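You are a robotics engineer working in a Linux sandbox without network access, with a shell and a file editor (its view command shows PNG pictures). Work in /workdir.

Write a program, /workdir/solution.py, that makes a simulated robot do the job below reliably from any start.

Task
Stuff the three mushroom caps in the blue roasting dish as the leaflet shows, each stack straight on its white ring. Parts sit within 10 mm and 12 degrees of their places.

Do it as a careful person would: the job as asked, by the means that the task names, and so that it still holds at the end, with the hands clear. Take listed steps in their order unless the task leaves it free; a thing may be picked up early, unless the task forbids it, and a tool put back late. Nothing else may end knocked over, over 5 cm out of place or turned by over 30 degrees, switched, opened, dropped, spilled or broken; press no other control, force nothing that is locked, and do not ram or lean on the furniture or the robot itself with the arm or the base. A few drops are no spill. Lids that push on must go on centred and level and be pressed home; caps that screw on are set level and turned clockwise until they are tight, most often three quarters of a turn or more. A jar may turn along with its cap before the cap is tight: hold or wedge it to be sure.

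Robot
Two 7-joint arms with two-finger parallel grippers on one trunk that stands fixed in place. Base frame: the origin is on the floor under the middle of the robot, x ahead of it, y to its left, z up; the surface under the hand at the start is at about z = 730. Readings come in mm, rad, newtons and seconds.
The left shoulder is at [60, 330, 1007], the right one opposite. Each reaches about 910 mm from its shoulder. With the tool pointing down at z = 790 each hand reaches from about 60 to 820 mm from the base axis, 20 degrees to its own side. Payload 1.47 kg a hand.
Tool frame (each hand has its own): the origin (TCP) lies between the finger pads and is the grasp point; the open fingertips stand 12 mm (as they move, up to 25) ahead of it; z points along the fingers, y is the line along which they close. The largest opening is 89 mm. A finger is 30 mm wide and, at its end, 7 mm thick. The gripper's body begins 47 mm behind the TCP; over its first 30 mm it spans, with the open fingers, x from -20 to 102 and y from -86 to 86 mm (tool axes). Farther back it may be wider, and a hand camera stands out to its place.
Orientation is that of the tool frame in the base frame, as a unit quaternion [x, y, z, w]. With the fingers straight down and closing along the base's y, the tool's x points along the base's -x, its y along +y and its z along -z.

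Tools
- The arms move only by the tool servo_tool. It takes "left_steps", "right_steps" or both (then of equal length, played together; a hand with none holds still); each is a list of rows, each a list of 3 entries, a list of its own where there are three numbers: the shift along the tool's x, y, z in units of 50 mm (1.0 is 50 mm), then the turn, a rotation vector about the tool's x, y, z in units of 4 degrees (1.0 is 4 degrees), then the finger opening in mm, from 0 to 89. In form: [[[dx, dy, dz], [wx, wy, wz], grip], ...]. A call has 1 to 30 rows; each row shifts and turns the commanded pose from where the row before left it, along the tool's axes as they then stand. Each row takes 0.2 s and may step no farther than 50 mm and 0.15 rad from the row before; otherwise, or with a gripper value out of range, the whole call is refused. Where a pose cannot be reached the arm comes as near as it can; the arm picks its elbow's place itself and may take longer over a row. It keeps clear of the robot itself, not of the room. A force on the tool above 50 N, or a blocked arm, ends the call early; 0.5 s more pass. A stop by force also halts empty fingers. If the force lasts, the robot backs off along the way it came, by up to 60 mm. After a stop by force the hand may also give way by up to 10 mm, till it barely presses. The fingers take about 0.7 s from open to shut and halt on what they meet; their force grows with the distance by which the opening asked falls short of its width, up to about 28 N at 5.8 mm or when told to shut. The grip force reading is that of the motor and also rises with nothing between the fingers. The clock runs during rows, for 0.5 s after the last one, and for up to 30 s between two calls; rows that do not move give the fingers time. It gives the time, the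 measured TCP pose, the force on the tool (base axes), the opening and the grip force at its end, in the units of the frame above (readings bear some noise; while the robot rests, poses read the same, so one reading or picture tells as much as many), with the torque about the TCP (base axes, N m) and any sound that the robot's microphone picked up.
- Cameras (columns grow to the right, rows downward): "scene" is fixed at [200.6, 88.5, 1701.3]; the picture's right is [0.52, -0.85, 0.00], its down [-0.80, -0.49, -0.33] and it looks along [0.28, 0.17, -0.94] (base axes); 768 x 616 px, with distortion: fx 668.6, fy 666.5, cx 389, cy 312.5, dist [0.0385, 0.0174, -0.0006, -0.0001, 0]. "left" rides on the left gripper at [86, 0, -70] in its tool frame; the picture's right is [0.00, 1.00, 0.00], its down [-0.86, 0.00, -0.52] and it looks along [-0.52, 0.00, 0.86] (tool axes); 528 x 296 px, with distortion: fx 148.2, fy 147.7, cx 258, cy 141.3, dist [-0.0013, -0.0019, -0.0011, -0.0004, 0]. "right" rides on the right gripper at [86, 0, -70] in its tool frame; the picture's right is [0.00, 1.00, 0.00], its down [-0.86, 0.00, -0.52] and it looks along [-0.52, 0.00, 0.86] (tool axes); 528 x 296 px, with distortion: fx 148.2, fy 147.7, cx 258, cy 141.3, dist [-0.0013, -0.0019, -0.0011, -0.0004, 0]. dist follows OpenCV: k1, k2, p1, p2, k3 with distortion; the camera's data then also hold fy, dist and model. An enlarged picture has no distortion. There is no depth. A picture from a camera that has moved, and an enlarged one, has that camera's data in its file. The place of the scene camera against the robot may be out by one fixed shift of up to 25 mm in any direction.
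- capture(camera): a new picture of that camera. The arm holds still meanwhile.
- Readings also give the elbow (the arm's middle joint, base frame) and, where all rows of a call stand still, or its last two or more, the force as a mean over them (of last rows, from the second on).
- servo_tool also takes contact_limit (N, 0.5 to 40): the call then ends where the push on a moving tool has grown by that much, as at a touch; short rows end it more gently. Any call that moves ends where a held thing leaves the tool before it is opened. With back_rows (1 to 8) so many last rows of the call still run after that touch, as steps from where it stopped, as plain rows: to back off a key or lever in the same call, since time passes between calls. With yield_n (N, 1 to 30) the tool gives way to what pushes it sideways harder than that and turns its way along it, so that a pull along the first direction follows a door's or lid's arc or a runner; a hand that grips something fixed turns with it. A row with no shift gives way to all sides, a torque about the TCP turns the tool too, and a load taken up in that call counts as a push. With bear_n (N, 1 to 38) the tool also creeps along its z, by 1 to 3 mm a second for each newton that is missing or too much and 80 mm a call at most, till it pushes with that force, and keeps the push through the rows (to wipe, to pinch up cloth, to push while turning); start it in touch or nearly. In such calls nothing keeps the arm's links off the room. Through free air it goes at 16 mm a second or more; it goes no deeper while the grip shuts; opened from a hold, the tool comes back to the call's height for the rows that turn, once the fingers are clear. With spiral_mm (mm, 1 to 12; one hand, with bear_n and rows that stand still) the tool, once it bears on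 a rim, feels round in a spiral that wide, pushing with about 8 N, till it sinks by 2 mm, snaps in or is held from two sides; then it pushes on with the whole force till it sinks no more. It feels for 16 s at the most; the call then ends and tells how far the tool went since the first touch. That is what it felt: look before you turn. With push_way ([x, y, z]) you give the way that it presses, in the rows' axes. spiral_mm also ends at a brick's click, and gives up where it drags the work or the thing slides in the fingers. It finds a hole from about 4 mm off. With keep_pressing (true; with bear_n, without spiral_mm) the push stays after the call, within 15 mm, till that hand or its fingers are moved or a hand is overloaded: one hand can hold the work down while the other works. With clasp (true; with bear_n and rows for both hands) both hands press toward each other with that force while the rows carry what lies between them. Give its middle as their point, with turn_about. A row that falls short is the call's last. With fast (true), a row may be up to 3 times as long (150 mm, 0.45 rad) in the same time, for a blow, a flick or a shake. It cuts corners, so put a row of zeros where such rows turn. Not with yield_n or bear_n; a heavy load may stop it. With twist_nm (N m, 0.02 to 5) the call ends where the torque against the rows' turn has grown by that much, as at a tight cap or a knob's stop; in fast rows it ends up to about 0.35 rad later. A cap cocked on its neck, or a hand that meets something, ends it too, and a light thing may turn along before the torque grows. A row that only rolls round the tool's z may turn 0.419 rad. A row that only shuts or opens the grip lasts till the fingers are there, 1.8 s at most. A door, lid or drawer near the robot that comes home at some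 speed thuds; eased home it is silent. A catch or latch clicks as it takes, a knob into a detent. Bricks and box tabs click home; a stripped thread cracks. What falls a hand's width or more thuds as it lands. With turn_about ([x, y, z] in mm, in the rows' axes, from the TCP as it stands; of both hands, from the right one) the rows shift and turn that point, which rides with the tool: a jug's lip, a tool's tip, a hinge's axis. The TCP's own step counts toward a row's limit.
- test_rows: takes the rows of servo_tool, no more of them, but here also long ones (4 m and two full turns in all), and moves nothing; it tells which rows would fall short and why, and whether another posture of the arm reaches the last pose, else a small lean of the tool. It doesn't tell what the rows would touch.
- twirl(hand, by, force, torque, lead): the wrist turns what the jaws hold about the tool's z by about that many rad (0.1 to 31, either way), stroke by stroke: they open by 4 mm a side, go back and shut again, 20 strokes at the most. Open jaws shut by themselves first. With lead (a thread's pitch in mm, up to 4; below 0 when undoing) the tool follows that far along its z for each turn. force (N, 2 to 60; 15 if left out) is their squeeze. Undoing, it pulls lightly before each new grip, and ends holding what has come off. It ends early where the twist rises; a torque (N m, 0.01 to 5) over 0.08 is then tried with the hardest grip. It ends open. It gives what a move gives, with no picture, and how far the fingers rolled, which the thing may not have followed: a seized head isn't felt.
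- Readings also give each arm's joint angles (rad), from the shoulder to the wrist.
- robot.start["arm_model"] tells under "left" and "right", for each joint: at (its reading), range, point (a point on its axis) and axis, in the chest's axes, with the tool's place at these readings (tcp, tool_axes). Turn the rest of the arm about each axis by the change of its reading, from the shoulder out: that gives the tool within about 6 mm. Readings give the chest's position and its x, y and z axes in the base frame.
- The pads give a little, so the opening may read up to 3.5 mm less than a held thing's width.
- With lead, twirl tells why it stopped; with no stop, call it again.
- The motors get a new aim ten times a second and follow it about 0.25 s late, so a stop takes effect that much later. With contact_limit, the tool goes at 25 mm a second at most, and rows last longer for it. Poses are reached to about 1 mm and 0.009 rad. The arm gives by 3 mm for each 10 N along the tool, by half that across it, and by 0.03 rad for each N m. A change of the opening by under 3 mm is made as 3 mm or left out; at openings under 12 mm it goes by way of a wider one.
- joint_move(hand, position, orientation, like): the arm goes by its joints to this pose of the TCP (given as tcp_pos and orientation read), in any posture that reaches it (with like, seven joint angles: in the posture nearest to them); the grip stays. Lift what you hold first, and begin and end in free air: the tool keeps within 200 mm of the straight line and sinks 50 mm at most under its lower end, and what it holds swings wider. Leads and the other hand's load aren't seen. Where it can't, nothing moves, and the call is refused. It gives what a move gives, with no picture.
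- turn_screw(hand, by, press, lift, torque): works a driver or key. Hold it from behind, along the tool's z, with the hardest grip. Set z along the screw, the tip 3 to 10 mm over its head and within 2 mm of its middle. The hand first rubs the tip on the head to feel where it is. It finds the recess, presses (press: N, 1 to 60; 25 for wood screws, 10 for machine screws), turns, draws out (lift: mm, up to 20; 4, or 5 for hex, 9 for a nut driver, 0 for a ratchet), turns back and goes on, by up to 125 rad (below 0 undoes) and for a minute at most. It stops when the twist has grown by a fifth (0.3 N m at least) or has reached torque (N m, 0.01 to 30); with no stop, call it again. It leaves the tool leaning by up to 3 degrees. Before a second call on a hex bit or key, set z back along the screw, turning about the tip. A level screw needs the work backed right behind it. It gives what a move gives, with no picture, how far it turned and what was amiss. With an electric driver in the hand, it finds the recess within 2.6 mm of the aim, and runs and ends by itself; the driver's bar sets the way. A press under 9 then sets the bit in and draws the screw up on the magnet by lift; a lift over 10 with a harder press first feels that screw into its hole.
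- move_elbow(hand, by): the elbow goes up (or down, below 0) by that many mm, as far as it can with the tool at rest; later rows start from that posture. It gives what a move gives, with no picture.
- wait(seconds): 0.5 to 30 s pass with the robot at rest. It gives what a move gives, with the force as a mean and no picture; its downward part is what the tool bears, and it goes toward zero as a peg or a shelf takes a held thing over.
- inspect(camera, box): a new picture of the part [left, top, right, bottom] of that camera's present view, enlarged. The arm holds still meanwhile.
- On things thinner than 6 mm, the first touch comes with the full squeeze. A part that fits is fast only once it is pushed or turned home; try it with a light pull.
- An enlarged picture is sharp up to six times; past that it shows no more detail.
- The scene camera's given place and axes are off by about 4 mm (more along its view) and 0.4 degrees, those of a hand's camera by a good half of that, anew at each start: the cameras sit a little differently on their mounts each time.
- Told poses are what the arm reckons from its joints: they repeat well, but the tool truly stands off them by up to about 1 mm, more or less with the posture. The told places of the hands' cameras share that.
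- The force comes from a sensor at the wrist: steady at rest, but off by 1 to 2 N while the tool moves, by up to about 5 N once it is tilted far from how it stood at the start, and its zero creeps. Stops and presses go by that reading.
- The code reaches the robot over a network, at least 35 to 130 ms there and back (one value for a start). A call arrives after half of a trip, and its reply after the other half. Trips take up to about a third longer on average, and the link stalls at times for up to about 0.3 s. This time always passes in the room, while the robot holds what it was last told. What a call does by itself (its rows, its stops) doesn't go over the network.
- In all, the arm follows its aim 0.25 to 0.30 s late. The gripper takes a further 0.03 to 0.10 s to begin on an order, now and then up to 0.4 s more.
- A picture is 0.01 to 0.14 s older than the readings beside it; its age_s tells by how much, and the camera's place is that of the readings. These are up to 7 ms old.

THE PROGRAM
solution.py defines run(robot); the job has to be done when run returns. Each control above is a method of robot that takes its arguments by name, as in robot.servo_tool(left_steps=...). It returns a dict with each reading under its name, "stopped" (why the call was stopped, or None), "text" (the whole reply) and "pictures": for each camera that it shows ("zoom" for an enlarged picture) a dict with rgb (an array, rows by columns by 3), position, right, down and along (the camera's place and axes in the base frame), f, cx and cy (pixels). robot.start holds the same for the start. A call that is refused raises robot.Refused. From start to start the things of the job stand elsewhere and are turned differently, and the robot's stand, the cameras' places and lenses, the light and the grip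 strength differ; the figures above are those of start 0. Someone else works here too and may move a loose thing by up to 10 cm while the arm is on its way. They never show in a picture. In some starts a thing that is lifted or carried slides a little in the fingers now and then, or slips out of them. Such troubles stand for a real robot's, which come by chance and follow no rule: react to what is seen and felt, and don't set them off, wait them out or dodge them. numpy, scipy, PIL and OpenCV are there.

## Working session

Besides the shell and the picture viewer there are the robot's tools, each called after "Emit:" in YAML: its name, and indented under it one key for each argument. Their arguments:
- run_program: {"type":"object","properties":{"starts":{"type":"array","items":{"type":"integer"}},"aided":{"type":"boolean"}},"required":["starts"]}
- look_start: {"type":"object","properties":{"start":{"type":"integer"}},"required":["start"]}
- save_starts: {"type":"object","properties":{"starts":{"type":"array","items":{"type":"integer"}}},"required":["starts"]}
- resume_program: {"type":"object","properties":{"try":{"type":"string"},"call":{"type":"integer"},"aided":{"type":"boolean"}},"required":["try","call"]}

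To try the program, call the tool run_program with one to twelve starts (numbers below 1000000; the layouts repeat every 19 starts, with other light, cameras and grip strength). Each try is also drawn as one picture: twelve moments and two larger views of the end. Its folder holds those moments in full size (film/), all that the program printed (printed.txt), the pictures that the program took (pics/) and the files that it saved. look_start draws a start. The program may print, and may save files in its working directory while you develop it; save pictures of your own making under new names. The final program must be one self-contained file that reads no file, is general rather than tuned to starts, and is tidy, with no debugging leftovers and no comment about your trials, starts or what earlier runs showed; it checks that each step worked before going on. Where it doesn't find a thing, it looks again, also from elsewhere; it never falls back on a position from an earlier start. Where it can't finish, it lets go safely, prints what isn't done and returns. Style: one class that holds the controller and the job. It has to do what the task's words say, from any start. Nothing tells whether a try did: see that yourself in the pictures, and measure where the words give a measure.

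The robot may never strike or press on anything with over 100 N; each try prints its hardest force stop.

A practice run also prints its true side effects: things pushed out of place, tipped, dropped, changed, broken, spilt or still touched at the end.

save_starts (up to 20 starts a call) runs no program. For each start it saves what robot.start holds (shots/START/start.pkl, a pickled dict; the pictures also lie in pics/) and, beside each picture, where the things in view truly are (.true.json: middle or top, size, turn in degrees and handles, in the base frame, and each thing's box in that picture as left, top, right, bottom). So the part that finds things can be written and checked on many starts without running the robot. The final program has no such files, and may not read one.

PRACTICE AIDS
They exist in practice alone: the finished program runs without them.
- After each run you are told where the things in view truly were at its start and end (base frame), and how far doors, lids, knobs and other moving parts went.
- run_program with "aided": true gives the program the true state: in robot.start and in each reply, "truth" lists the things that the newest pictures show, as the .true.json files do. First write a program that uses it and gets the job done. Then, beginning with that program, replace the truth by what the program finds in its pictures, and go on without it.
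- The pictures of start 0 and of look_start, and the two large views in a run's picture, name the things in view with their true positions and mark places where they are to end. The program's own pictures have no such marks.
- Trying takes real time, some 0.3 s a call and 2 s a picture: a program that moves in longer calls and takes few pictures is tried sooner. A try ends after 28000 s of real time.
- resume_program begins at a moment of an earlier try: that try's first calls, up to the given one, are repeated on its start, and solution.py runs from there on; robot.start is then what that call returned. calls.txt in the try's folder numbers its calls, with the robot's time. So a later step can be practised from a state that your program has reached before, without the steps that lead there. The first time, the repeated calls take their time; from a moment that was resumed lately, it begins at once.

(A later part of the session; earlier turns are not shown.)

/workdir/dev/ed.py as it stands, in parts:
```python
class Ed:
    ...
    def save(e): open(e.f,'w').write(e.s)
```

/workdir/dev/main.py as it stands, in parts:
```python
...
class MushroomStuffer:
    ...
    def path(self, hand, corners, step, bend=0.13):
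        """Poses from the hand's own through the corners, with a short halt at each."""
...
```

View /workdir/dev/ends041.png

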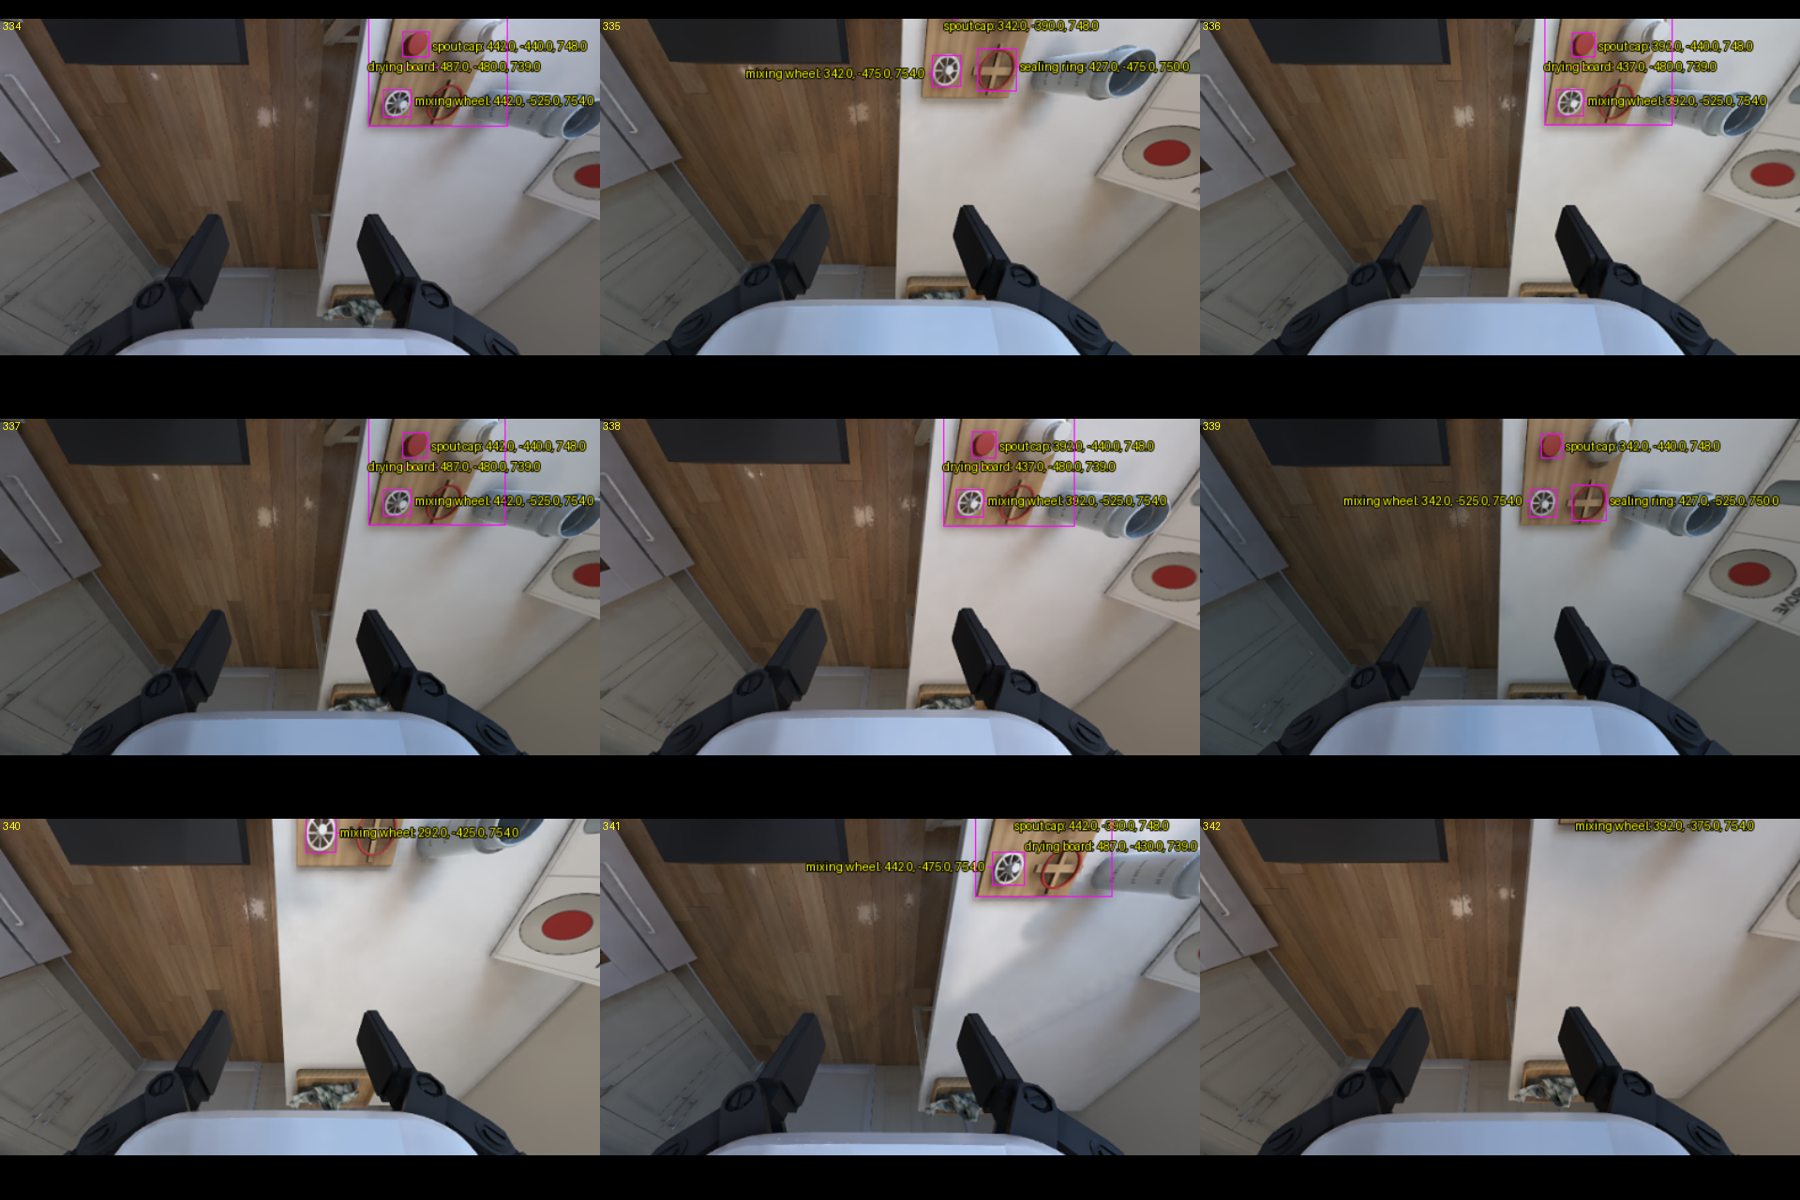

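View /workdir/dev/ev041.png

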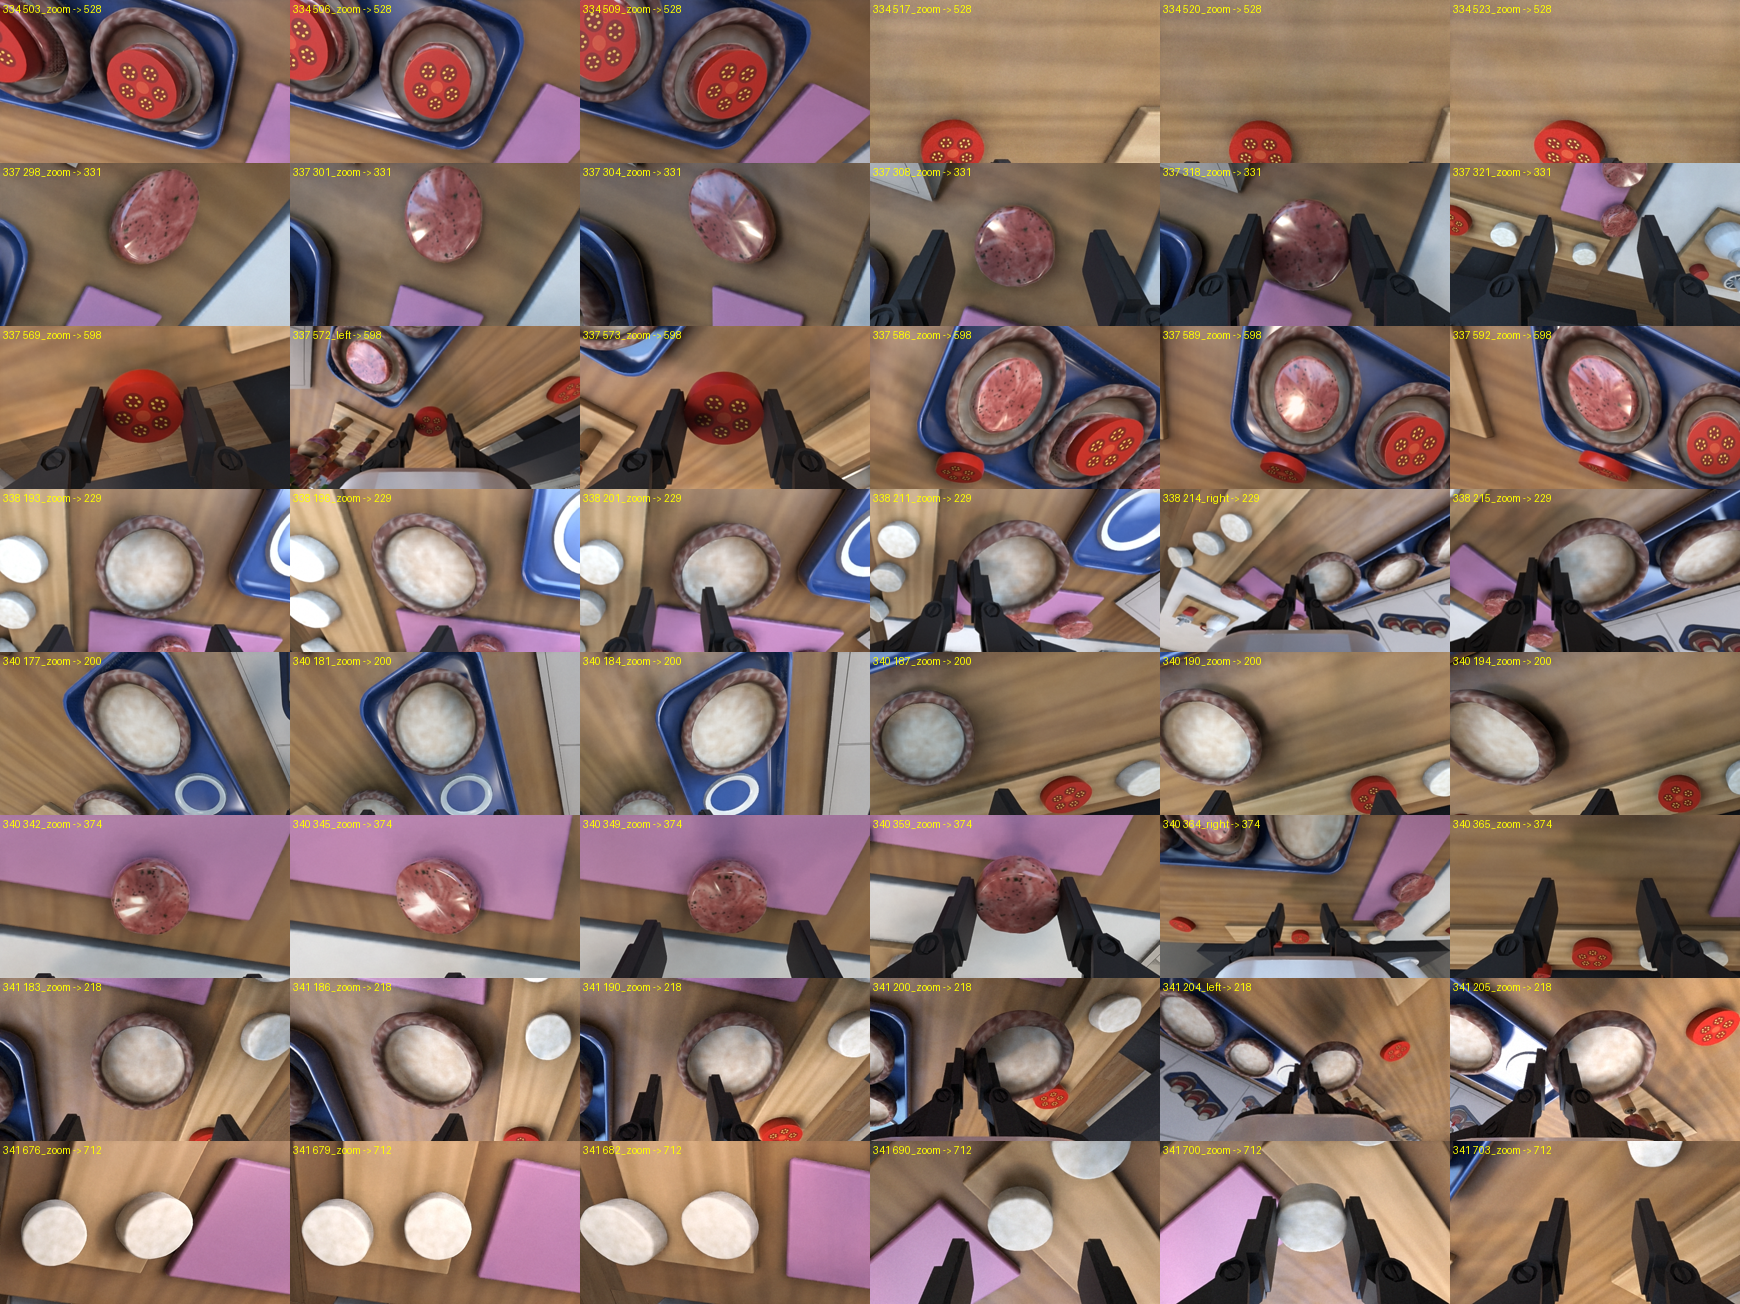

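```bash
cd /workdir && python3 - <<'E'
from PIL import Image, ImageDraw
import glob,os
num=lambda p:int(os.path.basename(p).split('_')[0])
w,h=300,168
S=Image.new('RGB',(6*w,5*h))
for k,s in enumerate(range(334,343)):
    z=sorted(glob.glob(f'runs/041_start{s}/pics/*_zoom.png'),key=num)[-9:]
    for i,p in enumerate((z[1],z[4],z[7])):
        im=Image.open(p).convert('RGB').resize((w,h)); ImageDraw.Draw(im).text((3,3),f'{s}',fill='yellow')
        S.paste(im,(((k%2)*3+i)*w,(k//2)*h))
S.save('dev/ends041.png')
E
sed -n 211,230p runs/041_start338/calls.txt | tr '\n' ';'; echo; sed -n 201,219p runs/041_start341/calls.txt | tr '\n' ';'
```

```text
211 252.3 s servo_tool;212 252.4 s capture;213 253.3 s servo_tool;214 253.4 s capture;215 255.6 s servo_tool;216 255.8 s capture;217 256.6 s servo_tool;218 256.7 s capture;219 259.1 s servo_tool;220 259.2 s capture;221 260.8 s servo_tool;222 260.9 s capture;223 267.7 s test_rows;224 269.8 s servo_tool;225 273.8 s servo_tool;226 274.7 s joint_move;227 274.9 s test_rows;228 278.6 s servo_tool;229 278.8 s inspect;230 278.9 s test_rows;
201 227.4 s servo_tool;202 228.3 s joint_move;203 232.4 s servo_tool;204 232.5 s capture;205 233.5 s servo_tool;206 233.6 s capture;207 235.1 s servo_tool;208 235.2 s capture;209 236.2 s servo_tool;210 236.3 s capture;211 237.8 s servo_tool;212 237.9 s capture;213 238.7 s servo_tool;214 238.8 s capture;215 246.0 s test_rows;216 251.0 s servo_tool;217 251.1 s inspect;218 251.3 s test_rows;219 252.5 s servo_tool;
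```

View /workdir/dev/ends041.png

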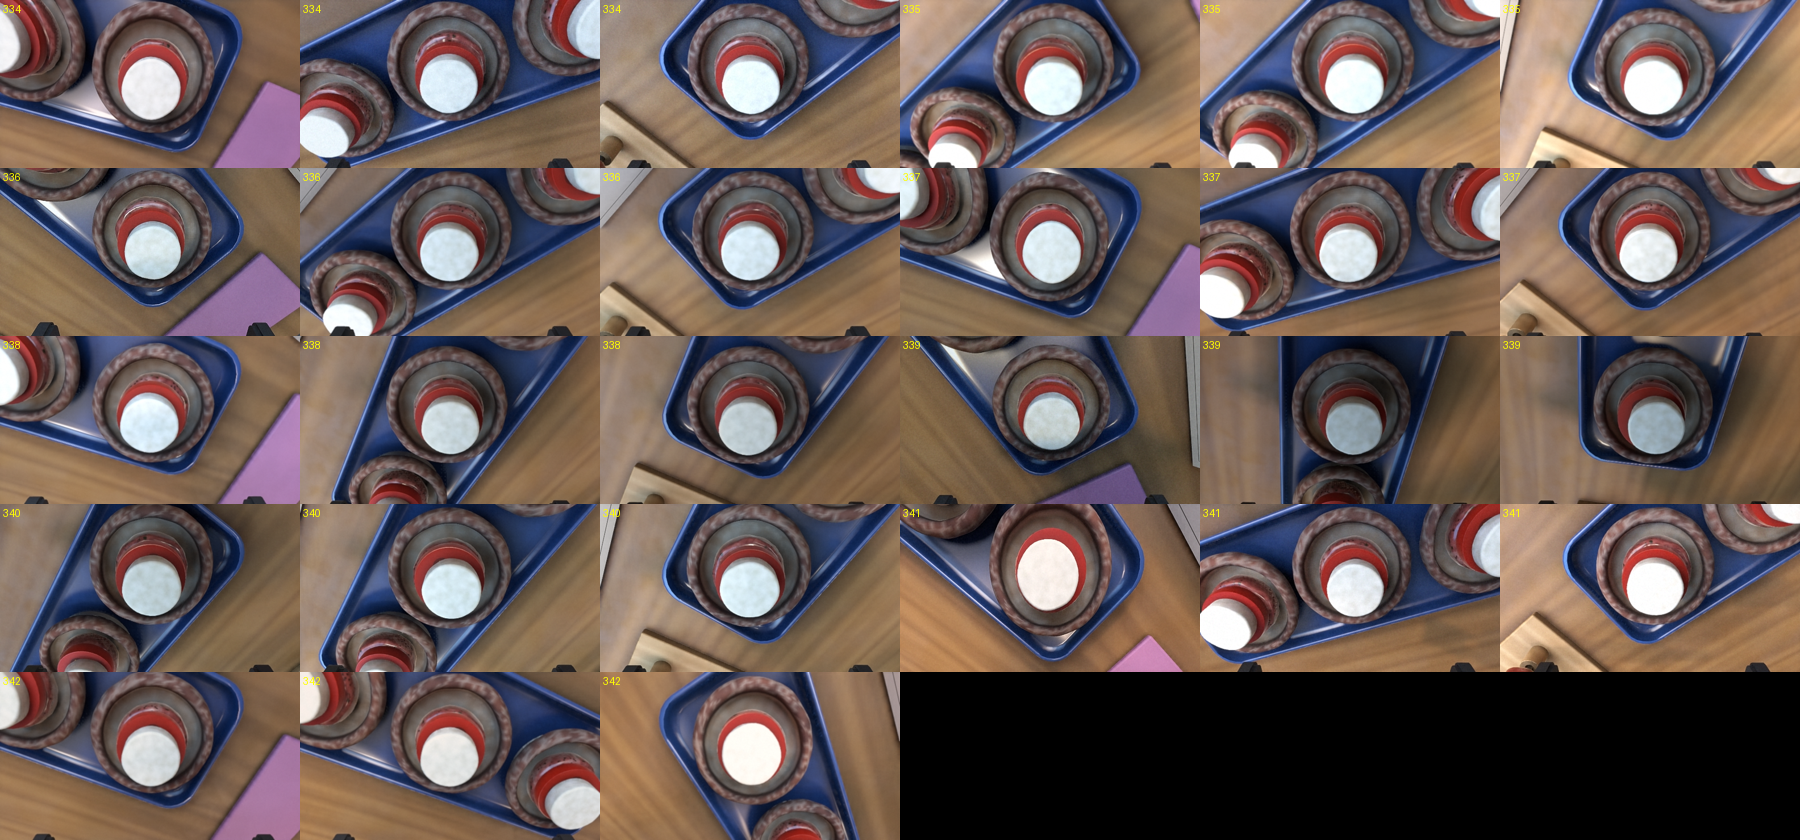

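```bash
cd /workdir && python3 - <<'E'
import glob,os
num=lambda p:int(os.path.basename(p).split('_')[0])
for s,n in((338,215),(341,205)):
    calls=[l.split() for l in open(f'runs/041_start{s}/calls.txt')]
    shots=[i for i,c in enumerate(calls) if c[3] in('capture','inspect')]
    pics=sorted((p for p in glob.glob(f'runs/041_start{s}/pics/*.png') if num(p)>0),key=num)
    print(s,len(shots),len(pics))
    k=[num(p) for p in pics].index(n)
    print(os.path.basename(pics[k]),os.path.basename(pics[k+1]),[(c[0],c[1],c[3]) for c in calls[shots[k]:shots[k+1]+1]])
E
```

```text
338 176 176
215_zoom.png 229_scene.png [('186', '216.6', 'inspect'), ('187', '216.9', 'test_rows'), ('188', '218.9', 'servo_tool'), ('189', '222.3', 'servo_tool'), ('190', '223.4', 'servo_tool'), ('191', '224.5', 'wait'), ('192', '226.0', 'servo_tool'), ('193', '227.0', 'servo_tool'), ('194', '227.1', 'test_rows'), ('195', '228.8', 'servo_tool'), ('196', '232.4', 'servo_tool'), ('197', '234.2', 'joint_move'), ('198', '234.3', 'capture')]
341 208 208
205_zoom.png 218_scene.png [('178', '193.0', 'inspect'), ('179', '193.3', 'test_rows'), ('180', '196.1', 'servo_tool'), ('181', '199.6', 'servo_tool'), ('182', '200.6', 'servo_tool'), ('183', '201.7', 'wait'), ('184', '203.2', 'servo_tool'), ('185', '204.2', 'servo_tool'), ('186', '204.4', 'test_rows'), ('187', '206.0', 'servo_tool'), ('188', '209.2', 'servo_tool'), ('189', '211.0', 'joint_move'), ('190', '211.1', 'capture')]
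```

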